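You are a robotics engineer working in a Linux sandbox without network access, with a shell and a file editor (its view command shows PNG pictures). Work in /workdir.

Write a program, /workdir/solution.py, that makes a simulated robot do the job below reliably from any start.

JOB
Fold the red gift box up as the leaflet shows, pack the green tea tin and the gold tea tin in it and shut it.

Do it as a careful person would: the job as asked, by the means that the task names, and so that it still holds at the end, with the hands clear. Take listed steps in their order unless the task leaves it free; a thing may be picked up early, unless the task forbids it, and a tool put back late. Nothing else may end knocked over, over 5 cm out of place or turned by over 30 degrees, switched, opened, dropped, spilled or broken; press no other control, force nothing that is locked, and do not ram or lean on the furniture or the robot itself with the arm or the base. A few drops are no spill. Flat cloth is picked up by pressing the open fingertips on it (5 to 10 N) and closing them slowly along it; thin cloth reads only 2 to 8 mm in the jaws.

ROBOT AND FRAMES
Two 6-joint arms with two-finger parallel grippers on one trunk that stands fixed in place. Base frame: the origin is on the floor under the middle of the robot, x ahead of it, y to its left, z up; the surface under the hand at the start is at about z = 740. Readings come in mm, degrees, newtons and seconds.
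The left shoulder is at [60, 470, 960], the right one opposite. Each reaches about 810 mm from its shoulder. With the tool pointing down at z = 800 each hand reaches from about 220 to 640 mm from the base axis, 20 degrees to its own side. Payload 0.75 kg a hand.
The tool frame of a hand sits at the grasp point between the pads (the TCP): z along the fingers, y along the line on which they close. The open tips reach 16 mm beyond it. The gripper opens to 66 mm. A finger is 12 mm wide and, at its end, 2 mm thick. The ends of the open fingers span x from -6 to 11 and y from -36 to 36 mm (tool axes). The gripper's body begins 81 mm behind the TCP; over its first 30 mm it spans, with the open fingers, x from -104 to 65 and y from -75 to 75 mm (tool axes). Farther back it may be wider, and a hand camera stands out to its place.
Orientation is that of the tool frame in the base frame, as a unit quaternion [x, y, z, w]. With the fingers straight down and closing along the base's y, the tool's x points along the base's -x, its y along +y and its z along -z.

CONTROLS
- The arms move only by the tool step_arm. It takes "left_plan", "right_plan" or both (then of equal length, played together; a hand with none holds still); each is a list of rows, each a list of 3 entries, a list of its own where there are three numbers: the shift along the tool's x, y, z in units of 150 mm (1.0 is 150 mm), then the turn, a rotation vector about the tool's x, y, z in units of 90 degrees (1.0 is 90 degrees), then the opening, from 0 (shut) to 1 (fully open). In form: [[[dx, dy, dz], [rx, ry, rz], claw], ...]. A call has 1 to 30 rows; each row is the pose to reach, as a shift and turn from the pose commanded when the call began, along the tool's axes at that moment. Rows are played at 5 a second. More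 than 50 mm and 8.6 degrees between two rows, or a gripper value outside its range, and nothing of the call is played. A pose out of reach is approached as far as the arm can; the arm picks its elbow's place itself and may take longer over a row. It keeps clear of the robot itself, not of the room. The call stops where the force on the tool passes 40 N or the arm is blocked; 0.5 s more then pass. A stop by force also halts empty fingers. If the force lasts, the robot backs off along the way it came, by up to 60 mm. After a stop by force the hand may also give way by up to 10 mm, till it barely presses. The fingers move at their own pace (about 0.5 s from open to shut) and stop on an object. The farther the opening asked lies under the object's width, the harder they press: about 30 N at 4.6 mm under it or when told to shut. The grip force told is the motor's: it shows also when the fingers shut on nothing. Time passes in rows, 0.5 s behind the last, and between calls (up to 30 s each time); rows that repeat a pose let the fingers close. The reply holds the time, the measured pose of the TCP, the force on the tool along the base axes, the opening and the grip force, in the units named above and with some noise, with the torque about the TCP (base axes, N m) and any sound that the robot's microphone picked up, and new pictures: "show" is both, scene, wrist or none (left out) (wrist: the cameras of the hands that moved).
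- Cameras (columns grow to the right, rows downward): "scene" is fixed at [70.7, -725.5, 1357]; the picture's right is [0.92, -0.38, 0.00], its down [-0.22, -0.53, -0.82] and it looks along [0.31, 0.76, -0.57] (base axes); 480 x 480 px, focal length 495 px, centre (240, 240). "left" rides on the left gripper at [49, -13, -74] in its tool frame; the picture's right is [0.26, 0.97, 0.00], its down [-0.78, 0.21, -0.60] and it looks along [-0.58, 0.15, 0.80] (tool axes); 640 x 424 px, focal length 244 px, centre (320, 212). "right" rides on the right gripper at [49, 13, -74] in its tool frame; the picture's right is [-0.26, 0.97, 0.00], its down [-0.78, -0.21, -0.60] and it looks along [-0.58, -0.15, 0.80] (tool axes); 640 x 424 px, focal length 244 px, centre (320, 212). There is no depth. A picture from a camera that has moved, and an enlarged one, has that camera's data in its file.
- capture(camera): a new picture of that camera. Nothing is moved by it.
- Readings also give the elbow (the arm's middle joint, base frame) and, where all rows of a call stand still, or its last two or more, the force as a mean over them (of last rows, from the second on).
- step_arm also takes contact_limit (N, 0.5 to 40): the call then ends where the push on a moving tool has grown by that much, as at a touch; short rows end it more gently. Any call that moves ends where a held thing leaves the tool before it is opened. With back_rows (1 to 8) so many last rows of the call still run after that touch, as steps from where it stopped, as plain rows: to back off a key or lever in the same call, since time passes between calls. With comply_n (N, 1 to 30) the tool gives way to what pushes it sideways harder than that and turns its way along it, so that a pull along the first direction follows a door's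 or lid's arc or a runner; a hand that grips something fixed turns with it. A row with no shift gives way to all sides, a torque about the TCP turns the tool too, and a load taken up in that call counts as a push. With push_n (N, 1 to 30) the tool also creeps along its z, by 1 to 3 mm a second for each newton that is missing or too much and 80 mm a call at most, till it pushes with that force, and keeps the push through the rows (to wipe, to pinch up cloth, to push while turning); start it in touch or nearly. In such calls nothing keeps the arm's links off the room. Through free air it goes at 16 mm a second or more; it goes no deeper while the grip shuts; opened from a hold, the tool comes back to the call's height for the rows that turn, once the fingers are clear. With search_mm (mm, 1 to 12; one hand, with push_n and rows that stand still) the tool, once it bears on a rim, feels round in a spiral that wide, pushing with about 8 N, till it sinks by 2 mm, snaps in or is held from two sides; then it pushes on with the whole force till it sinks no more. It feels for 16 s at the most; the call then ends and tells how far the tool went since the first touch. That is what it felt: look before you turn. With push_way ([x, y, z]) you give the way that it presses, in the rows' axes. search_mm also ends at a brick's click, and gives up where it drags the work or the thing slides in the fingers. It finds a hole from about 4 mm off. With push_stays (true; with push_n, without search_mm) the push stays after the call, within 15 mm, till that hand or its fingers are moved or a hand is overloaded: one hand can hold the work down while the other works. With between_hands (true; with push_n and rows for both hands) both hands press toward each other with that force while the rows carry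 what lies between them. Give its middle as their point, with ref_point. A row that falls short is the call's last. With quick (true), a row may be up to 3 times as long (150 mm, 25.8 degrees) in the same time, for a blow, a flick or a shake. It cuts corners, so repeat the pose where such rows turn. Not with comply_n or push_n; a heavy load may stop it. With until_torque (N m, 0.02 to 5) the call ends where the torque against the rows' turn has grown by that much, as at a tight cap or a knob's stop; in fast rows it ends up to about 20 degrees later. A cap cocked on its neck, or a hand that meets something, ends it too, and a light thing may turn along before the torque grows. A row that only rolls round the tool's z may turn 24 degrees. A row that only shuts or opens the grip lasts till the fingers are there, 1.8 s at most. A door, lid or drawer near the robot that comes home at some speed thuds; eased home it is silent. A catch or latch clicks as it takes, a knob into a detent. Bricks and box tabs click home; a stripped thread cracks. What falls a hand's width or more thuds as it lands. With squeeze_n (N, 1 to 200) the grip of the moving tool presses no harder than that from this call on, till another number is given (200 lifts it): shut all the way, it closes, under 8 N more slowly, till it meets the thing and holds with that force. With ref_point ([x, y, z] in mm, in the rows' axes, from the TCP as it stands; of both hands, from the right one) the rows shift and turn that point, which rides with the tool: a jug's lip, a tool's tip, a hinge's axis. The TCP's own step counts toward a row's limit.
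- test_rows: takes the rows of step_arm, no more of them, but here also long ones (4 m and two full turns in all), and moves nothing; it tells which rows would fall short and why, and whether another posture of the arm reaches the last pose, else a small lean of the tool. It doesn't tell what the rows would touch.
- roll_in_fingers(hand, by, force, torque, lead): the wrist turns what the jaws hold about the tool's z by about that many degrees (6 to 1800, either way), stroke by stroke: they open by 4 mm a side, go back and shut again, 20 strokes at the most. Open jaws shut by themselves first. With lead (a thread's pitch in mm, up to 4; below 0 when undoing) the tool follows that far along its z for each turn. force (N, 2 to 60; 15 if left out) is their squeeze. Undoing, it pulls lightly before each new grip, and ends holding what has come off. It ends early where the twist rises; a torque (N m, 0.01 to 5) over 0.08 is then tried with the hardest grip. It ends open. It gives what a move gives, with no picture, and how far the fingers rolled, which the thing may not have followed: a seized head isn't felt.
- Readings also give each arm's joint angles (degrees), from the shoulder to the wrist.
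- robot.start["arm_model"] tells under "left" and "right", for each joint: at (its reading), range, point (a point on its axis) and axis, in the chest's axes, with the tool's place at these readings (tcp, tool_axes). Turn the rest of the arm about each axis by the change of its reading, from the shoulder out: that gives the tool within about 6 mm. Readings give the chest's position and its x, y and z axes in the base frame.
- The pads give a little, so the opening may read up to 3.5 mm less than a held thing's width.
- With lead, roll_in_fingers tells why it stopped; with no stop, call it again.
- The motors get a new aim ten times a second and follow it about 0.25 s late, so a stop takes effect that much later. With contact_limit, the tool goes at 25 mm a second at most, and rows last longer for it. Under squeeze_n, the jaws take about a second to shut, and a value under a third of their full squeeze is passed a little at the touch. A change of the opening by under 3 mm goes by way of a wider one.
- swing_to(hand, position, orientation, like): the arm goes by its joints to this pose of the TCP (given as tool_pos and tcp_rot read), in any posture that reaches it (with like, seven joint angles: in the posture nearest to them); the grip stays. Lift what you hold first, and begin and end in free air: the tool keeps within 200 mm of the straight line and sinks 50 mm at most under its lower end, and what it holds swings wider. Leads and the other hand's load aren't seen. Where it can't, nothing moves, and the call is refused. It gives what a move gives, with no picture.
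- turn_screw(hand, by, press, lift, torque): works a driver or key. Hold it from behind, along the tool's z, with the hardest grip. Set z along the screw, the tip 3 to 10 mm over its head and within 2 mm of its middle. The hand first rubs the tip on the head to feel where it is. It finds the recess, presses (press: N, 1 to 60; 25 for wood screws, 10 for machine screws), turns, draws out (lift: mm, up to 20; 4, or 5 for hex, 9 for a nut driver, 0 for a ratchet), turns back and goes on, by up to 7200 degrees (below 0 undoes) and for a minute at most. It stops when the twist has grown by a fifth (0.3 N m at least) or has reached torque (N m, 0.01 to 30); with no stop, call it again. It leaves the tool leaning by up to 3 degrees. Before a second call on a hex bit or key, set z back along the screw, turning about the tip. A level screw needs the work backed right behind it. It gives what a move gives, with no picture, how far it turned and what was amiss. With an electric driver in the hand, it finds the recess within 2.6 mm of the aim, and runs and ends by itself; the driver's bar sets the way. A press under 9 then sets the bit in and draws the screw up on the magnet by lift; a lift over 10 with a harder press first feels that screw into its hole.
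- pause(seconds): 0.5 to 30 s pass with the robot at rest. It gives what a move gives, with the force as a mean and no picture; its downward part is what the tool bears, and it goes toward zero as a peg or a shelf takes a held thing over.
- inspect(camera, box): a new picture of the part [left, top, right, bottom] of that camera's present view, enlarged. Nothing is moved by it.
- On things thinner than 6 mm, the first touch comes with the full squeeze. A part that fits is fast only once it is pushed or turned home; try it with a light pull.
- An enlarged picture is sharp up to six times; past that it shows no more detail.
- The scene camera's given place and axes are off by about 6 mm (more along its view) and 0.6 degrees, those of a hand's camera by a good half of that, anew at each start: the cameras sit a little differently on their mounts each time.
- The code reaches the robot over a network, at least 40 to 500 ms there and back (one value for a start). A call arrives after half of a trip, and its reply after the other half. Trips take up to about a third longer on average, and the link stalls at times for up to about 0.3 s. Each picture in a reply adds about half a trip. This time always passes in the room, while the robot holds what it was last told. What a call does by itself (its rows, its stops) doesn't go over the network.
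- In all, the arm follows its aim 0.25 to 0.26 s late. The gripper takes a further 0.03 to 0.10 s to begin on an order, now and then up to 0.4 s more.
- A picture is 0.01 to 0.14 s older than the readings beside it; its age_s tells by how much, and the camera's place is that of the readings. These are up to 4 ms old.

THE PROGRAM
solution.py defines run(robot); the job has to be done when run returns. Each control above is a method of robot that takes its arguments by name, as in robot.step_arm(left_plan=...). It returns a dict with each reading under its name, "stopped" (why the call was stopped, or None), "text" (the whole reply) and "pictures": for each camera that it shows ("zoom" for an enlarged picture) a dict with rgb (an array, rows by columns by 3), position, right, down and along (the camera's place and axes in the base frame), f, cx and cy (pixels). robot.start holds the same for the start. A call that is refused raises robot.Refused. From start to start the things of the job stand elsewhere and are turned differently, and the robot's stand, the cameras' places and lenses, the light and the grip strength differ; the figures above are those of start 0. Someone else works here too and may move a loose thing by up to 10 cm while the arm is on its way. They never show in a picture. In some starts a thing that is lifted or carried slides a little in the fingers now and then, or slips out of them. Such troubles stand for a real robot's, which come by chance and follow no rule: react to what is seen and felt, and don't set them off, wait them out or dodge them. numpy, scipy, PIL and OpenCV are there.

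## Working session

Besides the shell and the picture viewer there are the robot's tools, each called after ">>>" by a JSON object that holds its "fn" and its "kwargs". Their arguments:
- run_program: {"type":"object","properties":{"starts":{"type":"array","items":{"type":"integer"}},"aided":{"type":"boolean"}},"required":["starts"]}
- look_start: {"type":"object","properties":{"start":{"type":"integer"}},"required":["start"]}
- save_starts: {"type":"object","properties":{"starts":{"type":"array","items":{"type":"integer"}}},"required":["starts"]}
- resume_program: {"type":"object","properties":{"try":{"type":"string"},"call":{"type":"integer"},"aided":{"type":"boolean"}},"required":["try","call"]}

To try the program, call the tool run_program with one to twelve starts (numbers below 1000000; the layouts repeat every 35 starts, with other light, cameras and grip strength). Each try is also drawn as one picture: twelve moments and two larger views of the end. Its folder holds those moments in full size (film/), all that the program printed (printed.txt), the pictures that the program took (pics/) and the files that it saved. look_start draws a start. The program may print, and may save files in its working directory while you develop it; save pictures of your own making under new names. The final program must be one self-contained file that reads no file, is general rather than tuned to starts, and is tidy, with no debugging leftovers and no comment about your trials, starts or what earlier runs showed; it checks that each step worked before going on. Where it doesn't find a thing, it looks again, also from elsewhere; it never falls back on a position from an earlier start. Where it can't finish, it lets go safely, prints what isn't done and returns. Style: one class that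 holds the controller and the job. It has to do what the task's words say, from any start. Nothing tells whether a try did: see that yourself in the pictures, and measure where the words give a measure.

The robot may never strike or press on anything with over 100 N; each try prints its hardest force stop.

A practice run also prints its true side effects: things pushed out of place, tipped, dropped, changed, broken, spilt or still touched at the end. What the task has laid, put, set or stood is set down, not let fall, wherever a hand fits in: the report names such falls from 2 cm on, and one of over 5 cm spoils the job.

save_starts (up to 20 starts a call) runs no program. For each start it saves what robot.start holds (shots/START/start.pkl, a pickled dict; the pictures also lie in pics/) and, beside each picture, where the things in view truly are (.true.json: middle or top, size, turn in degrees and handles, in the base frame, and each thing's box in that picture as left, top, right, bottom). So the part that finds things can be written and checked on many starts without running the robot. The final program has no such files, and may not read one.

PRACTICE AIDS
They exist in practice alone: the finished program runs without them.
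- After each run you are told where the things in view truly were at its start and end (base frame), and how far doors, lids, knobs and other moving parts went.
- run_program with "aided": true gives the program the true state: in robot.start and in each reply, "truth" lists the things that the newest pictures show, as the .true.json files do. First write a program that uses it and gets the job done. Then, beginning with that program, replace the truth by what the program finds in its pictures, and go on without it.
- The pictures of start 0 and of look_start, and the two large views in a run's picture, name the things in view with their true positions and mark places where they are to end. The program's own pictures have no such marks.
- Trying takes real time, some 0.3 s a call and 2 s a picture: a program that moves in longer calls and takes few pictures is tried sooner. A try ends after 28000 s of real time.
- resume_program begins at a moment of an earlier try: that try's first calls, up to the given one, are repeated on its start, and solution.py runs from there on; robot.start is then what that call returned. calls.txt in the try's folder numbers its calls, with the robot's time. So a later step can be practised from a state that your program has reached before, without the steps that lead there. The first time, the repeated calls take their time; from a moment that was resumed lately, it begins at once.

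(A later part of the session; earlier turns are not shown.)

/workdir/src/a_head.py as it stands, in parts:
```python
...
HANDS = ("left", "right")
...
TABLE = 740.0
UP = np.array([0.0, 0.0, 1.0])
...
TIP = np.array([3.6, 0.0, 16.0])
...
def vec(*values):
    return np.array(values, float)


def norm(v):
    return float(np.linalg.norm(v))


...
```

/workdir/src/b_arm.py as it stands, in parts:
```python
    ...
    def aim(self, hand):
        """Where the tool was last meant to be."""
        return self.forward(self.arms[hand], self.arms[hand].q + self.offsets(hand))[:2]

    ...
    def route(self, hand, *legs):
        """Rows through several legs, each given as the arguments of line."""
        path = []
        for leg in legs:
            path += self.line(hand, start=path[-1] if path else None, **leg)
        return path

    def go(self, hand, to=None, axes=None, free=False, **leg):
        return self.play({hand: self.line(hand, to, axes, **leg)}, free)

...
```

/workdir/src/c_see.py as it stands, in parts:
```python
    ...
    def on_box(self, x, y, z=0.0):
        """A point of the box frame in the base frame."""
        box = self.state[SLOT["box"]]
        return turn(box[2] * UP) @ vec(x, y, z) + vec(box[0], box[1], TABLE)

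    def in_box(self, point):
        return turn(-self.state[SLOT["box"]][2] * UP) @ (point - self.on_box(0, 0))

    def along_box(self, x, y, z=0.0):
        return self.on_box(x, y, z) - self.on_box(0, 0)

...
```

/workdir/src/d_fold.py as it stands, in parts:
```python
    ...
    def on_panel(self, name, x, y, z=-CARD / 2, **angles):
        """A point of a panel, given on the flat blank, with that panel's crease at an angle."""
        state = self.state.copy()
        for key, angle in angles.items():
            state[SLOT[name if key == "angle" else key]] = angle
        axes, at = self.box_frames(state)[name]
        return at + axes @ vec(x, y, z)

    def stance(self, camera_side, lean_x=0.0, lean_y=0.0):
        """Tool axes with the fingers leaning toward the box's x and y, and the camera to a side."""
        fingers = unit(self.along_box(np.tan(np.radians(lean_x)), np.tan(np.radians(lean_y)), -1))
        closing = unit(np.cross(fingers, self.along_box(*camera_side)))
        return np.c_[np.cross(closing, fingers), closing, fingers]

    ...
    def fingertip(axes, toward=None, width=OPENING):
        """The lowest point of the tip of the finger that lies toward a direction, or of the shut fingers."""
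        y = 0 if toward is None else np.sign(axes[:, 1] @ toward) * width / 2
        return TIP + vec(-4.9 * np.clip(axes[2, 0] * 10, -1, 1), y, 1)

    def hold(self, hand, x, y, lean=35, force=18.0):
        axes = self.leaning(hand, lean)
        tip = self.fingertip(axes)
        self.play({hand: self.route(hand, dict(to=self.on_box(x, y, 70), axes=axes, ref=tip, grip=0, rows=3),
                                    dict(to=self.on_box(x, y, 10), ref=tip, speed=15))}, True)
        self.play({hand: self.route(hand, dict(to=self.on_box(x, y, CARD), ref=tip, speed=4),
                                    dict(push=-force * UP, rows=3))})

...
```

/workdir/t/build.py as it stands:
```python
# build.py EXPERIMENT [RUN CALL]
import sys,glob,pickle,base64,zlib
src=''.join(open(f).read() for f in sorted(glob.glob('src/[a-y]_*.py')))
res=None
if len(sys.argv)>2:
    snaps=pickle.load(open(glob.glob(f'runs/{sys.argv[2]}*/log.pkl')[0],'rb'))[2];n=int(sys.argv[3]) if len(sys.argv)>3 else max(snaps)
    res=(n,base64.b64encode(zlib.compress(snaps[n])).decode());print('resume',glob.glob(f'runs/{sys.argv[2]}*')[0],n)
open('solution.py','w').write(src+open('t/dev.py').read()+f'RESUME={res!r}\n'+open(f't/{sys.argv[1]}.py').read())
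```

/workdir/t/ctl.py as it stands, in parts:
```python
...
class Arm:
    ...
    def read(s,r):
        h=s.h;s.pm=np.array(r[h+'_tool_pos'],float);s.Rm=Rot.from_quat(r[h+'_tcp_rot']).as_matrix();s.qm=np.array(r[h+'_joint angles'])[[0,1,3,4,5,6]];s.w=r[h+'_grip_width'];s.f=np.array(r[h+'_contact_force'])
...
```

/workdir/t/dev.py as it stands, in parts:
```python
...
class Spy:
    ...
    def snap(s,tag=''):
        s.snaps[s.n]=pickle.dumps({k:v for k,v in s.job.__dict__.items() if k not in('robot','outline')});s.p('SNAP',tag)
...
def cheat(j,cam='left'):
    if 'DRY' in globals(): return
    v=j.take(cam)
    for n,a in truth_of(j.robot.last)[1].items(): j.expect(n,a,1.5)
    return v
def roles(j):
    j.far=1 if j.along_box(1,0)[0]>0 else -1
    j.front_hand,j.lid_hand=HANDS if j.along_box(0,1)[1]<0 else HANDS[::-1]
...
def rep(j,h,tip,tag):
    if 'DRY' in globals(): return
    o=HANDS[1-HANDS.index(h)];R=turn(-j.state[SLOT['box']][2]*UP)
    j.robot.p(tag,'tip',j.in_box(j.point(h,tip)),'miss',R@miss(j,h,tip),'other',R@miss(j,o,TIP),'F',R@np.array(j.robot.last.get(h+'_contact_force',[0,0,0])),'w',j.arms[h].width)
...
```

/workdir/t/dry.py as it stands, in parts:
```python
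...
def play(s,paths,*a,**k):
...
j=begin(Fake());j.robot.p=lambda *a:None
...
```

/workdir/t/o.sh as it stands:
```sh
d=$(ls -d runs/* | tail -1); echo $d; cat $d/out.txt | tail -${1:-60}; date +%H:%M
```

```bash
cd /workdir; sh t/o.sh 60 | grep -v '   E '
```

```text
runs/034_start4
[13]    T [423.0, 35.0, 180.0, 0] 
[15]    T [424.0, 36.0, 180.0, 0] s-=12
[22]    T [424.0, 36.0, -180.0, 0] s-=92 fe-=-28 be-=-31
[24]    T [424.0, 36.0, -180.0, 0] s-=92 fe-=-28 be-=-31
[26]    T [424.0, 36.0, -180.0, 0] s+=9 s-=92 fe-=-28 be-=-31
[33]    T [424.0, 36.0, 180.0, 0] s+=92 s-=92 fe+=-30 fe-=-28 be+=-32 be-=-31
[36] SNAP 
[47]    T [423.0, 31.0, -180.0, 0] s+=81 s-=85 fe+=88 fe-=93 be+=-32 be-=-31
[62]    T [426.0, 30.0, 180.0, 0] s+=86 s-=85 fe+=88 fe-=92 be+=94 be-=91
[62] SNAP 
[68]    T [425.0, 30.0, -180.0, 0] s+=92 s-=92 fe+=88 fe-=92 be+=94 be-=91
[70]    T [425.0, 30.0, -180.0, 0] s+=92 s-=92 fe+=88 fe-=92 be+=94 be-=91 top=6 inner=5
[70] SNAP 
[72] under tip [   1.6 -189.3    1.2] miss [ 1.6 -3.3 -1.8] other [-0.2  0.2  0.7] F [ 10.3 -10.5   8.2] w 0.2
[74] roll tip [ -0.5 -75.5  94.3] miss [-0.6  1.2  1.6] other [-0.4  0.4  0.8] F [ 0.9 -0.3  4.2] w 59.8
[75]    T [426.0, 30.0, -180.0, 0] s+=92 s-=92 fe+=90 fe-=92 be+=94 be-=91 front=86 top=13 inner=9
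[75] SNAP 
[76] roll tip [ -0.4 -47.9  57.9] miss [-0.4 -1.6 -1.8] other [-0.5  0.4  0.7] F [ 7.1 -6.5  8.5] w 48.8
[77]    T [426.0, 30.0, -180.0, 0] s+=91 s-=92 fe+=90 fe-=92 be+=94 be-=91 front=90 top=72 inner=20
[78] roll tip [  0.5 -50.   39. ] miss [ 0.5 -1.5 -2.4] other [-0.4  0.3  0.7] F [ 7.3 -5.4  8.2] w 41.8
[79]    T [426.0, 30.0, -180.0, 0] s+=91 s-=91 fe+=90 fe-=92 be+=94 be-=91 front=90 top=98 inner=26
[80] roll tip [  1.8 -57.5  23.4] miss [ 1.8  0.7 -3.1] other [-0.4  0.3  0.7] F [ 6.6 -4.8  5.2] w 26.9
[81]    T [426.0, 30.0, -180.0, 0] s+=91 s-=91 fe+=90 fe-=91 be+=94 be-=91 front=90 top=98 inner=54
[82] roll tip [  1.5 -68.7  21.8] miss [1.5 4.8 2.3] other [-0.4  0.3  0.7] F [ 9.4 -7.3  8.8] w 21.1
[83]    T [426.0, 30.0, -180.0, 0] s+=91 s-=91 fe+=90 fe-=91 be+=94 be-=91 front=90 top=98 inner=61
[85]    T [426.0, 30.0, -180.0, 0] s+=91 s-=91 fe+=88 fe-=89 be+=94 be-=91 front=51 top=56 inner=31
[85] SNAP end
18:45
```

```bash
cd /workdir
cat > t/r1.py <<'E'
def rows_of(j,keys,step=5.):
    """keys: front, top, inner, radius, lean, gap (<-50: shut), push_y, push_z"""
    def spot(k):
        P=j.on_panel('inner',0,-141.4-k[3],front=k[0],top=k[1],inner=k[2]);P[2]=max(P[2],TABLE+3);return P
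    def width(k): return np.clip((j.in_box(spot(k))[1]+83+k[5])/np.cos(np.radians(k[4])),0,66)
    def row(k,w):
        A=j.stance((-j.far,0),0,k[4]);tip=j.fingertip(A,j.along_box(0,1),w)
        return (spot(k)-A@tip,A,w/66,j.along_box(0,k[6],k[7])),tip
    keys=np.array(keys,float);out=[];w=j.arms[j.front_hand].grip*66
    for a,b in zip(keys,keys[1:]):
        n=int(max(norm(spot(a)-spot(b))/step,abs(a[4]-b[4])/4,abs(width(a)-width(b))/10))+1
        for t in np.arange(1,n+1)/n:
            k=a+(b-a)*t
            if abs(width(k)-w)>3.1: w=width(k)
            out.append(row(k,w)[0])
    return out,row(k,w)[1]
def both(j,h,path):
    o=HANDS[1-HANDS.index(h)];pose,arm=j.aim(o),j.arms[o]
    j.play({h:path,o:[(*pose,arm.grip,vec(*-push[:2],arm.push[2])) for *_,push in path]})
def roll(j,stages):
    F=j.front_hand
    A=j.stance((-j.far,0),0,36);tip=j.fingertip(A)
    j.play({F:j.route(F,dict(to=j.on_box(0,-208,50),axes=A,ref=tip,grip=0),dict(to=j.on_box(0,-203,10),ref=tip,speed=12))},True)
    j.play({F:j.route(F,dict(to=j.on_box(0,-200,3),ref=tip,speed=4),dict(to=j.on_box(0,-186,3),ref=tip,speed=5))});rep(j,F,tip,'under')
    K=[(0,3,4,44,36,-99,0,0),(6,9,14,44,36,-99,1,1),(25,12,18,42,42,-99,1,1),(45,13,16,41,45,-99,1,1),(65,13,12,41,45,-99,1,1),(86,13,10,41,45,-25,1,0),(88,14,11,41,45,24,1,0),
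       (90,33,22,43,45,2,1,-2),(90,42,48,37,38,0,0,-3),(90,48,72,31,25,0,0,-3),(90,54,96,26,12,0,0,-1),(90,58,122,22,0,-4,0,0)]
    for a,b in stages:
        path,tip=rows_of(j,K[a:b+1]);both(j,F,path);rep(j,F,tip,'roll');cheat(j,F)
        if b==6:j.robot.snap()
    j.robot.snap()
E
cat t/r1.py > t/x18.py; cat >> t/x18.py <<'E'
def experiment(j):
    roles(j);F,L=j.front_hand,j.lid_hand
    roll(j,((0,6),(6,7),(7,8),(8,9),(9,10),(10,11)))
    j.play({F:j.route(F,dict(grip=0,rows=5))});cheat(j,F);rep(j,F,TIP,'shut')
    j.play({F:j.route(F,dict(grip=.5,rows=3,push=0*UP),dict(to=j.on_box(0,-78,100)))});cheat(j,F)
E
python3 t/build.py x18 034 70 && python3 t/dry.py
```

```text
resume runs/034_start4 70
['roll:801', 'experiment:811'] q5=42 el=99 {'r back ear+ finger': 0}
['both:797', 'roll:806', 'experiment:811'] q5=44 el=69 {'hands': 5}
dry ok 10 calls 27.8 s
```

>>> {"fn": "resume_program", "kwargs": {"try": "runs/034_start4", "call": 70, "aided": true}}

```text
start 4: the program ran to its end; ended at 249 s after 19 calls; force stops 0; side effects: gift box is still touched; gift box inner is still touched; picture: runs/035_start4/film.png
truly, at the start (base frame, mm): red gift box middle [423.0, 35.0, 741.0], turned 180.0 degrees; green tea tin middle [471.0, 379.0, 750.0], turned 92.0 degrees; red gift box inside top [423.0, 33.0, 743.0], turned 180.0 degrees; gold tea tin middle [509.0, -359.0, 750.0], turned -59.0 degrees; red gift box right back ear middle [310.0, -73.0, 741.0], turned to 0.0 degrees (shut 90.0, open 0.0); red gift box wall top middle [423.0, 173.0, 741.0], turned to -0.0 degrees (shut 90.0, open 0.0); red gift box inner wall middle [424.0, 202.0, 741.0], turned to -0.0 degrees (shut 90.0, open 0.0); red gift box right lid wing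 middle [320.0, -180.0, 741.0], turned to 0.0 degrees (shut 90.0, open 0.0); red gift box front wall middle [423.0, 143.0, 741.0], turned to -0.0 degrees (shut 90.0, open 0.0); red gift box right front ear middle [310.0, 142.0, 741.0], turned to -0.0 degrees (shut 90.0, open 0.0); red gift box back wall middle [423.0, -74.0, 741.0], turned to -0.0 degrees (shut 90.0, open 0.0); red gift box lid middle [423.0, -177.0, 741.0], turned to 0.0 degrees (shut 90.0, open 0.0); red gift box right side middle [310.0, 35.0, 741.0], turned to -0.0 degrees (shut 90.0, open 0.0); red gift box left front ear middle [536.0, 142.0, 741.0], turned to -0.0 degrees (shut 90.0, open 0.0); red gift box lid flap middle [422.0, -275.0, 741.0], turned to 0.0 degrees (shut 90.0, open 0.0); red gift box left lid wing middle [525.0, -180.0, 741.0], turned to 0.0 degrees (shut 90.0, open 0.0)
truly, at the end (base frame, mm): red gift box middle [426.0, 30.0, 741.0], turned -180.0 degrees; green tea tin middle [471.0, 379.0, 750.0], turned 92.0 degrees; red gift box inside top [426.0, 29.0, 743.0], turned -180.0 degrees; red gift box inner wall middle [426.0, 125.0, 826.0], turned to 7.7 degrees (shut 90.0, open 0.0); red gift box wall top middle [426.0, 126.0, 796.0], turned to 8.9 degrees (shut 90.0, open 0.0); red gift box right back ear middle [369.0, -46.0, 767.0], turned to 94.3 degrees (shut 90.0, open 0.0); red gift box left back ear middle [482.0, -47.0, 767.0], turned to 90.9 degrees (shut 90.0, open 0.0); red gift box back wall middle [426.0, -78.0, 741.0], turned to 0.2 degrees (shut 90.0, open 0.0); red gift box front wall middle [426.0, 119.0, 767.0], turned to 75.3 degrees (shut 90.0, open 0.0); red gift box right side middle [340.0, 30.0, 768.0], turned to 91.9 degrees (shut 90.0,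 open 0.0); red gift box left side middle [511.0, 30.0, 768.0], turned to 91.9 degrees (shut 90.0, open 0.0); red gift box left front ear middle [482.0, 107.0, 767.0], turned to 92.9 degrees (shut 90.0, open 0.0); red gift box right front ear middle [369.0, 109.0, 767.0], turned to 89.2 degrees (shut 90.0, open 0.0); red gift box lid middle [426.0, -181.0, 742.0], turned to -0.2 degrees (shut 90.0, open 0.0); red gift box right lid wing middle [324.0, -184.0, 742.0], turned to 0.0 degrees (shut 90.0, open 0.0); red gift box left lid wing middle [528.0, -184.0, 742.0], turned to -0.0 degrees (shut 90.0, open 0.0)
truly, parts that move: red gift box right back ear turns from 90 (shut) to 0 (open) degrees: 0 at the start, -58.6 to 165.2 on the way, 94.3 at the end; red gift box wall top turns from 90 (shut) to 0 (open) degrees: -0 at the start, -0 to 16.5 on the way, 8.9 at the end; red gift box inner wall turns from 90 (shut) to 0 (open) degrees: -0 at the start, -0 to 14.8 on the way, 7.7 at the end; red gift box right lid wing turns from 90 (shut) to 0 (open) degrees: 0 at the start, 0 to 0 on the way, 0 at the end; red gift box front wall turns from 90 (shut) to 0 (open) degrees: -0 at the start, -0 to 89.9 on the way, 75.3 at the end; red gift box right front ear turns from 90 (shut) to 0 (open) degrees: -0 at the start, -54.8 to 155 on the way, 89.2 at the end; red gift box back wall turns from 90 (shut) to 0 (open) degrees: -0 at the start, -0 to 0.2 on the way, 0.2 at the end; red gift box lid turns from 90 (shut) to 0 (open) degrees: 0 at the start, -0.2 to 0 on the way, -0.2 at the end
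```

```bash
cd /workdir; sh t/o.sh 60 | grep -v '   E '
```

```text
runs/035_start4
[72] under tip [   1.9 -189.3    1.1] miss [ 1.9 -3.3 -1.9] other [-0.1 -0.3  1. ] F [ 13.2 -10.5   9.9] w 0.2
[74] roll tip [  0.  -67.   99.4] miss [-0.   0.4  0.1] other [-0.2 -0.1  1.1] F [-0.7  0.8  3.2] w 56.1
[75]    T [426.0, 31.0, -180.0, 0] s+=92 s-=92 fe+=89 fe-=93 be+=94 be-=91 front=65 top=9 inner=8
[75] SNAP 
[76] roll tip [  0.4 -45.   83.8] miss [ 0.4 -1.4 -2.1] other [-0.1 -0.1  1. ] F [ 7.4 -7.3  3.3] w 56.0
[77]    T [426.0, 31.0, -180.0, 0] s+=92 s-=92 fe+=90 fe-=93 be+=94 be-=91 front=86 top=8 inner=7
[78] roll tip [ -0.5 -44.9  55.9] miss [-0.5 -4.8 -5. ] other [-0.3 -0.   1. ] F [ 8.  -9.9  5.4] w 55.2
[79]    T [426.0, 31.0, -180.0, 0] s+=92 s-=92 fe+=89 fe-=93 be+=94 be-=91 front=73 top=8 inner=7
[80] roll tip [ -0.5 -54.1  37.9] miss [-0.5 -5.  -6.8] other [-0.3 -0.   1. ] F [ 7.8 -8.4  2.4] w 37.8
[81]    T [426.0, 31.0, -180.0, 0] s+=92 s-=92 fe+=89 fe-=93 be+=94 be-=91 front=75 top=8 inner=7
[82] roll tip [  0.1 -67.1  31.4] miss [ 0.1 -5.1 -5.2] other [-0.3 -0.   1. ] F [ 10.2 -10.8   0.1] w 22.3
[83]    T [426.0, 31.0, -180.0, 0] s+=92 s-=92 fe+=89 fe-=93 be+=94 be-=91 front=78 top=8 inner=7
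[84] roll tip [ -0.5 -79.9  31.1] miss [-0.5 -5.4 -4.9] other [-0.3 -0.   1. ] F [ 11.2 -14.   -0.3] w 6.1
[85]    T [426.0, 30.0, -180.0, 0] s+=92 s-=92 fe+=90 fe-=93 be+=94 be-=91 front=87 top=5 inner=4
[85] SNAP 
[87]    T [426.0, 30.0, -180.0, 0] s+=92 s-=92 fe+=90 fe-=93 be+=94 be-=91 front=90 top=4 inner=4
[87] shut tip [ -0.5 -81.7  32.3] miss [-0.5 -4.9 -4.8] other [-0.3 -0.   1. ] F [0. 0. 0.] w 1.8
[89]    T [426.0, 30.0, -180.0, 0] s+=92 s-=92 fe+=89 fe-=93 be+=94 be-=91 front=75 top=9 inner=8
[89] SNAP end
18:54
```

```bash
cd /workdir; python3 - <<'E'
s=open('t/r1.py').read()
s=s.replace("    def width(k): return np.clip((j.in_box(spot(k))[1]+83+k[5])/np.cos(np.radians(k[4])),0,66)","    def width(k): return k[5]")
i=s.index("    K=[");k=s.index("    for a,b in stages")
s=s[:i]+'''    K=[(0,3,4,44,36,0,0,0),(6,9,14,44,36,0,1,1),(25,12,14,39,42,0,1,1),(45,12,12,37,45,54,1,1),(60,12,10,37,45,54,1,1),(75,12,10,37,45,54,1,1),(90,14,10,37,45,54,1,0),
       (90,33,22,39,45,53,2,-2),(90,42,48,34,38,50,3,-2),(90,48,72,29,25,35,3,-2),(90,54,96,24,12,20,3,0),(90,58,122,20,0,5,2,0)]
'''+s[k:]
open('t/r1.py','w').write(s)
s=open('t/x18.py').read()
open('t/x18.py','w').write(open('t/r1.py').read()+s[s.index('def experiment'):])
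E
python3 t/build.py x18 034 70 && python3 t/dry.py
```

```text
resume runs/034_start4 70
['roll:801', 'experiment:811'] q5=42 el=99 {'r back ear+ finger': 0}
['both:797', 'roll:806', 'experiment:811'] q5=44 el=69 {'hands': 5}
dry ok 10 calls 26.4 s
```

>>> {"fn": "resume_program", "kwargs": {"try": "runs/034_start4", "call": 70, "aided": true}}

```text
start 4: the program ran to its end; ended at 246 s after 19 calls; force stops 0; side effects: gift box is still touched; picture: runs/036_start4/film.png
truly, at the start (base frame, mm): red gift box middle [423.0, 35.0, 741.0], turned 180.0 degrees; green tea tin middle [471.0, 379.0, 750.0], turned 92.0 degrees; red gift box inside top [423.0, 33.0, 743.0], turned 180.0 degrees; gold tea tin middle [509.0, -359.0, 750.0], turned -59.0 degrees; red gift box right back ear middle [310.0, -73.0, 741.0], turned to 0.0 degrees (shut 90.0, open 0.0); red gift box wall top middle [423.0, 173.0, 741.0], turned to -0.0 degrees (shut 90.0, open 0.0); red gift box inner wall middle [424.0, 202.0, 741.0], turned to -0.0 degrees (shut 90.0, open 0.0); red gift box right lid wing middle [320.0, -180.0, 741.0], turned to 0.0 degrees (shut 90.0, open 0.0); red gift box front wall middle [423.0, 143.0, 741.0], turned to -0.0 degrees (shut 90.0, open 0.0); red gift box right front ear middle [310.0, 142.0, 741.0], turned to -0.0 degrees (shut 90.0, open 0.0); red gift box back wall middle [423.0, -74.0, 741.0], turned to -0.0 degrees (shut 90.0, open 0.0); red gift box lid middle [423.0, -177.0, 741.0], turned to 0.0 degrees (shut 90.0, open 0.0); red gift box right side middle [310.0, 35.0, 741.0], turned to -0.0 degrees (shut 90.0, open 0.0); red gift box left front ear middle [536.0, 142.0, 741.0], turned to -0.0 degrees (shut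 90.0, open 0.0); red gift box lid flap middle [422.0, -275.0, 741.0], turned to 0.0 degrees (shut 90.0, open 0.0); red gift box left lid wing middle [525.0, -180.0, 741.0], turned to 0.0 degrees (shut 90.0, open 0.0)
truly, at the end (base frame, mm): red gift box middle [423.0, 28.0, 741.0], turned -180.0 degrees; green tea tin middle [471.0, 379.0, 750.0], turned 92.0 degrees; red gift box inside top [423.0, 26.0, 743.0], turned -180.0 degrees; red gift box inner wall middle [422.0, 122.0, 806.0], turned to 37.1 degrees (shut 90.0, open 0.0); red gift box right back ear middle [367.0, -48.0, 767.0], turned to 93.9 degrees (shut 90.0, open 0.0); red gift box left back ear middle [480.0, -49.0, 767.0], turned to 90.5 degrees (shut 90.0, open 0.0); red gift box wall top middle [422.0, 143.0, 786.0], turned to 51.4 degrees (shut 90.0, open 0.0); red gift box back wall middle [424.0, -80.0, 741.0], turned to 0.0 degrees (shut 90.0, open 0.0); red gift box right side middle [337.0, 28.0, 768.0], turned to 91.3 degrees (shut 90.0, open 0.0); red gift box left side middle [509.0, 29.0, 768.0], turned to 91.3 degrees (shut 90.0, open 0.0); red gift box front wall middle [422.0, 127.0, 762.0], turned to 50.4 degrees (shut 90.0, open 0.0); red gift box left front ear middle [479.0, 107.0, 767.0], turned to 89.4 degrees (shut 90.0, open 0.0); red gift box right front ear middle [366.0, 107.0, 767.0], turned to 88.3 degrees (shut 90.0, open 0.0); red gift box lid middle [425.0, -183.0, 741.0], turned to -0.0 degrees (shut 90.0, open 0.0); red gift box right lid wing middle [322.0, -187.0, 742.0], turned to 0.0 degrees (shut 90.0, open 0.0); red gift box left lid wing middle [527.0, -186.0, 742.0], turned to 0.0 degrees (shut 90.0, open 0.0)
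truly, parts that move: red gift box right back ear turns from 90 (shut) to 0 (open) degrees: 0 at the start, 0 to 94.3 on the way, 93.9 at the end; red gift box wall top turns from 90 (shut) to 0 (open) degrees: -0 at the start, -0 to 92.8 on the way, 51.4 at the end; red gift box inner wall turns from 90 (shut) to 0 (open) degrees: -0 at the start, -0 to 68.8 on the way, 37.1 at the end; red gift box right lid wing turns from 90 (shut) to 0 (open) degrees: 0 at the start, 0 to 0 on the way, 0 at the end; red gift box front wall turns from 90 (shut) to 0 (open) degrees: -0 at the start, -0 to 90.5 on the way, 50.4 at the end; red gift box right front ear turns from 90 (shut) to 0 (open) degrees: -0 at the start, -0 to 92.1 on the way, 88.3 at the end; red gift box back wall turns from 90 (shut) to 0 (open) degrees: -0 at the start, -0 to 1.3 on the way, 0 at the end; red gift box lid turns from 90 (shut) to 0 (open) degrees: 0 at the start, -0.1 to 0 on the way, -0 at the end
```

```bash
cd /workdir; sh t/o.sh 60 | grep -v '   E '
```

```text
runs/036_start4
[72] under tip [   1.9 -189.3    1.4] miss [ 1.9 -3.3 -1.6] other [-0.2 -0.1  0.8] F [ 12.6 -12.3   9.2] w 0.0
[74] roll tip [ -0.3 -66.6  97.2] miss [-0.4 -0.4  1.8] other [-0.3  0.1  0.9] F [ 6.3 -5.8  3.3] w 54.1
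[75]    T [426.0, 31.0, -180.0, 0] s+=92 s-=92 fe+=90 be+=94 be-=91 front=87 top=16 inner=14
[75] SNAP 
[76] roll tip [ -0.2 -46.3  83.4] miss [-0.2  0.5 -0.3] other [-0.3  0.   0.8] F [ 6.6 -7.9  5.6] w 54.1
[77]    T [426.0, 31.0, -180.0, 0] s+=92 s-=92 fe+=90 be+=94 be-=91 front=90 top=34 inner=21
[78] roll tip [ -0.6 -41.9  63.5] miss [-0.6  1.2  2.6] other [-0.3  0.1  0.8] F [ 7.4 -9.6  8.7] w 51.8
[79]    T [426.0, 31.0, -180.0, 0] s+=92 s-=92 fe+=92 be+=94 be-=91 front=90 top=61 inner=21
[80]   > stopped in row 4 (left hand): the held thing left the tool; the commanded pose is now the measured one
[80] roll tip [ -1.1 -49.8  47.6] miss [ 0. -0. -0.] other [0. 0. 0.] F [0.6 0.5 1.5] w 38.3
[81]    T [426.0, 30.0, 180.0, 0] s+=92 s-=92 fe+=90 be+=94 be-=91 front=90 top=69 inner=45
[82]   > stopped in row 4 (left hand): the held thing left the tool; the commanded pose is now the measured one
[82] roll tip [  1.6 -58.1  38.7] miss [ 0. -0. -0.] other [-0. -0. -0.] F [-8.5  6.6  3.5] w 20.9
[83]    T [423.0, 25.0, -180.0, 0] s+=91 s-=91 fe+=90 be+=94 be-=91 front=88 top=91 inner=57
[84] roll tip [  3.  -69.9  40. ] miss [3.  4.6 1.9] other [ 0.7 -2.6  1. ] F [ 9.5 -7.9  1.9] w 14.7
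[85]    T [423.0, 28.0, -179.0, 1] s+=91 s-=91 fe+=90 be+=94 be-=91 front=89 top=93 inner=69 back=1
[85] SNAP 
[87]    T [423.0, 28.0, -179.0, 1] s+=91 s-=91 fe+=90 be+=94 be-=91 front=89 top=93 inner=69 back=1
[87] shut tip [  2.9 -72.5  41. ] miss [2.9 4.6 2. ] other [ 0.7 -2.6  1. ] F [0. 0. 0.] w 14.7
[89]    T [423.0, 28.0, -180.0, 0] s+=91 s-=91 fe+=88 fe-=89 be+=94 be-=90 front=50 top=51 inner=37
[89] SNAP end
18:56
```

```bash
cd /workdir
python3 - <<'E'
s=open('t/r1.py').read()
i=s.index("       (90,33,22");k=s.index("    for a,b in stages")
s=s[:i]+'''       (90,33,22,38,45,57,1,-2),(90,60,30,36,36,56,1,-3),(90,75,45,35,20,43,1,-3),(90,80,68,34,0,31,1,-2)]
'''+s[k:]
open('t/r1.py','w').write(s)
E
cat t/r1.py > t/x19.py; cat >> t/x19.py <<'E'
def experiment(j):
    roles(j);F,L=j.front_hand,j.lid_hand
    j.go(L,j.on_box(0,34,15),push=0*UP,rows=3);j.hold(L,0,44,30,22)
    roll(j,((0,8),(8,9),(9,10)))
    st=lambda a:j.stance((-j.far,0),0,a)
    j.play({F:j.route(F,dict(to=j.on_box(0,-72,24),axes=st(-5),rows=2,push=-2*UP))});rep(j,F,TIP,'pre')
    j.play({F:j.route(F,dict(grip=0,rows=5))});rep(j,F,TIP,'shut');cheat(j,F);j.robot.snap()
    for k in range(3):
        j.play({F:j.route(F,dict(to=j.on_box(0,-76,24),axes=st(12),rows=5))});rep(j,F,TIP,'rock');cheat(j,F)
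        j.play({F:j.route(F,dict(axes=st(-5),rows=5))});rep(j,F,TIP,'back')
        if j.arms[F].width<10.5: break
    cheat(j,F)
    j.play({F:j.route(F,dict(grip=.5,rows=3,push=0*UP),dict(to=j.on_box(0,-78,100)))});cheat(j,F)
E
python3 t/build.py x19 034 70 && python3 t/dry.py
```

```text
resume runs/034_start4 70
['experiment:811'] q5=44 el=69 {'r back ear+ finger': 2}
['hold:615', 'experiment:811'] q5=36 el=78 {'r back ear- finger': 1}
dry ok 13 calls 34.8 s
```

>>> {"fn": "resume_program", "kwargs": {"try": "runs/034_start4", "call": 70, "aided": true}}

```text
start 4: the program ran to its end; ended at 254 s after 21 calls; force stops 0; side effects: gift box is still touched; picture: runs/037_start4/film.png
truly, at the start (base frame, mm): red gift box middle [423.0, 35.0, 741.0], turned 180.0 degrees; green tea tin middle [471.0, 379.0, 750.0], turned 92.0 degrees; red gift box inside top [423.0, 33.0, 743.0], turned 180.0 degrees; gold tea tin middle [509.0, -359.0, 750.0], turned -59.0 degrees; red gift box right back ear middle [310.0, -73.0, 741.0], turned to 0.0 degrees (shut 90.0, open 0.0); red gift box wall top middle [423.0, 173.0, 741.0], turned to -0.0 degrees (shut 90.0, open 0.0); red gift box inner wall middle [424.0, 202.0, 741.0], turned to -0.0 degrees (shut 90.0, open 0.0); red gift box right lid wing middle [320.0, -180.0, 741.0], turned to 0.0 degrees (shut 90.0, open 0.0); red gift box front wall middle [423.0, 143.0, 741.0], turned to -0.0 degrees (shut 90.0, open 0.0); red gift box right front ear middle [310.0, 142.0, 741.0], turned to -0.0 degrees (shut 90.0, open 0.0); red gift box back wall middle [423.0, -74.0, 741.0], turned to -0.0 degrees (shut 90.0, open 0.0); red gift box lid middle [423.0, -177.0, 741.0], turned to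 0.0 degrees (shut 90.0, open 0.0); red gift box right side middle [310.0, 35.0, 741.0], turned to -0.0 degrees (shut 90.0, open 0.0); red gift box left front ear middle [536.0, 142.0, 741.0], turned to -0.0 degrees (shut 90.0, open 0.0); red gift box lid flap middle [422.0, -275.0, 741.0], turned to 0.0 degrees (shut 90.0, open 0.0); red gift box left lid wing middle [525.0, -180.0, 741.0], turned to 0.0 degrees (shut 90.0, open 0.0)
truly, at the end (base frame, mm): red gift box middle [426.0, 27.0, 741.0], turned -180.0 degrees; green tea tin middle [471.0, 379.0, 750.0], turned 92.0 degrees; red gift box inside top [426.0, 25.0, 743.0], turned -180.0 degrees; red gift box wall top middle [426.0, 105.0, 795.0], turned to 75.2 degrees (shut 90.0, open 0.0); red gift box back wall middle [426.0, -81.0, 741.0], turned to 0.1 degrees (shut 90.0, open 0.0); red gift box left back ear middle [483.0, -51.0, 767.0], turned to 90.8 degrees (shut 90.0, open 0.0); red gift box right back ear middle [369.0, -49.0, 767.0], turned to 94.2 degrees (shut 90.0, open 0.0); red gift box inner wall middle [426.0, 102.0, 770.0], turned to 103.8 degrees (shut 90.0, open 0.0); red gift box front wall middle [426.0, 109.0, 768.0], turned to 89.7 degrees (shut 90.0, open 0.0); red gift box left side middle [512.0, 27.0, 768.0], turned to 91.3 degrees (shut 90.0, open 0.0); red gift box right side middle [340.0, 27.0, 768.0], turned to 91.2 degrees (shut 90.0, open 0.0); red gift box lid middle [426.0, -184.0, 742.0], turned to -0.1 degrees (shut 90.0, open 0.0); red gift box left lid wing middle [529.0, -187.0, 742.0], turned to 0.0 degrees (shut 90.0, open 0.0); red gift box right lid wing middle [324.0, -188.0, 742.0], turned to 0.0 degrees (shut 90.0, open 0.0); gift box leaflet middle [779.0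, 54.0, 873.0], turned -86.0 degrees
truly, parts that move: red gift box right back ear turns from 90 (shut) to 0 (open) degrees: 0 at the start, 0 to 94.3 on the way, 94.2 at the end; red gift box wall top turns from 90 (shut) to 0 (open) degrees: -0 at the start, -0 to 93.6 on the way, 75.2 at the end; red gift box inner wall turns from 90 (shut) to 0 (open) degrees: -0 at the start, -0 to 109.8 on the way, 103.8 at the end; red gift box right lid wing turns from 90 (shut) to 0 (open) degrees: 0 at the start, 0 to 0 on the way, 0 at the end; red gift box front wall turns from 90 (shut) to 0 (open) degrees: -0 at the start, -0 to 90.5 on the way, 89.7 at the end; red gift box right front ear turns from 90 (shut) to 0 (open) degrees: -0 at the start, -0 to 90 on the way, 89.6 at the end; red gift box back wall turns from 90 (shut) to 0 (open) degrees: -0 at the start, -0 to 0.1 on the way, 0.1 at the end; red gift box lid turns from 90 (shut) to 0 (open) degrees: 0 at the start, -0.1 to 0 on the way, -0.1 at the end
```

```bash
cd /workdir; sh t/o.sh 60 | grep -v '   E ' | sed 's/s+=9. s-=9. //;s/be+=9. be-=9. //'
```

```text
runs/037_start4
[75] under tip [   0.9 -186.3    2.1] miss [ 0.9 -0.3 -0.9] other [-1.  -1.7  1.1] F [ 8.4 -6.9  5.4] w 0.0
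[77] roll tip [ -0.7 -37.8  61.5] miss [-0.7  2.   2.2] other [-0.9 -1.6  1.1] F [ 5.9 -5.3  5.9] w 54.2
[78]    T [426.0, 27.0, -180.0, 0] fe+=90 front=88 top=68 inner=22
[79] roll tip [ -0.2 -40.3  41.1] miss [-0.2  3.8  1.1] other [-0.9 -1.6  1.1] F [ 8.9 -5.7  6. ] w 46.0
[80]    T [426.0, 27.0, -180.0, 0] fe+=90 front=87 top=94 inner=23
[81] roll tip [  0.7 -48.4  29.4] miss [0.7 7.4 1.9] other [-0.9 -1.6  1.1] F [ 7.7 -5.8  4.9] w 33.8
[82]    T [426.0, 27.0, -180.0, 0] fe+=90 front=88 top=92 inner=47
[82] SNAP 
[83] pre tip [  0.3 -68.1  24.7] miss [0.3 3.9 0.7] other [-0.9 -1.6  1.1] F [ 9.6 -7.9  4.9] w 33.6
[84] shut tip [  0.2 -69.7  24.6] miss [0.2 2.3 0.6] other [-1.  -1.5  1.1] F [ 8.3 -8.4  4.4] w 20.2
[85]    T [426.0, 27.0, -180.0, 0] fe+=90 front=90 top=86 inner=76
[85] SNAP 
[86] rock tip [  0.3 -73.5  25.8] miss [0.3 2.5 1.8] other [-1.  -1.5  1.1] F [-10.1  12.7  -2.1] w 11.6
[87]    T [426.0, 27.0, -180.0, 0] fe+=90 front=90 top=67 inner=110
[88] back tip [ -0.  -75.   24.6] miss [-0.   1.   0.6] other [-1.1 -1.3  1.1] F [ 11.7 -12.2   7.9] w 8.5
[89]    T [426.0, 27.0, -180.0, 0] fe+=90 front=90 top=75 inner=105
[91]    T [426.0, 27.0, -180.0, 0] fe+=90 front=90 top=75 inner=104
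[91] SNAP end
19:00
```

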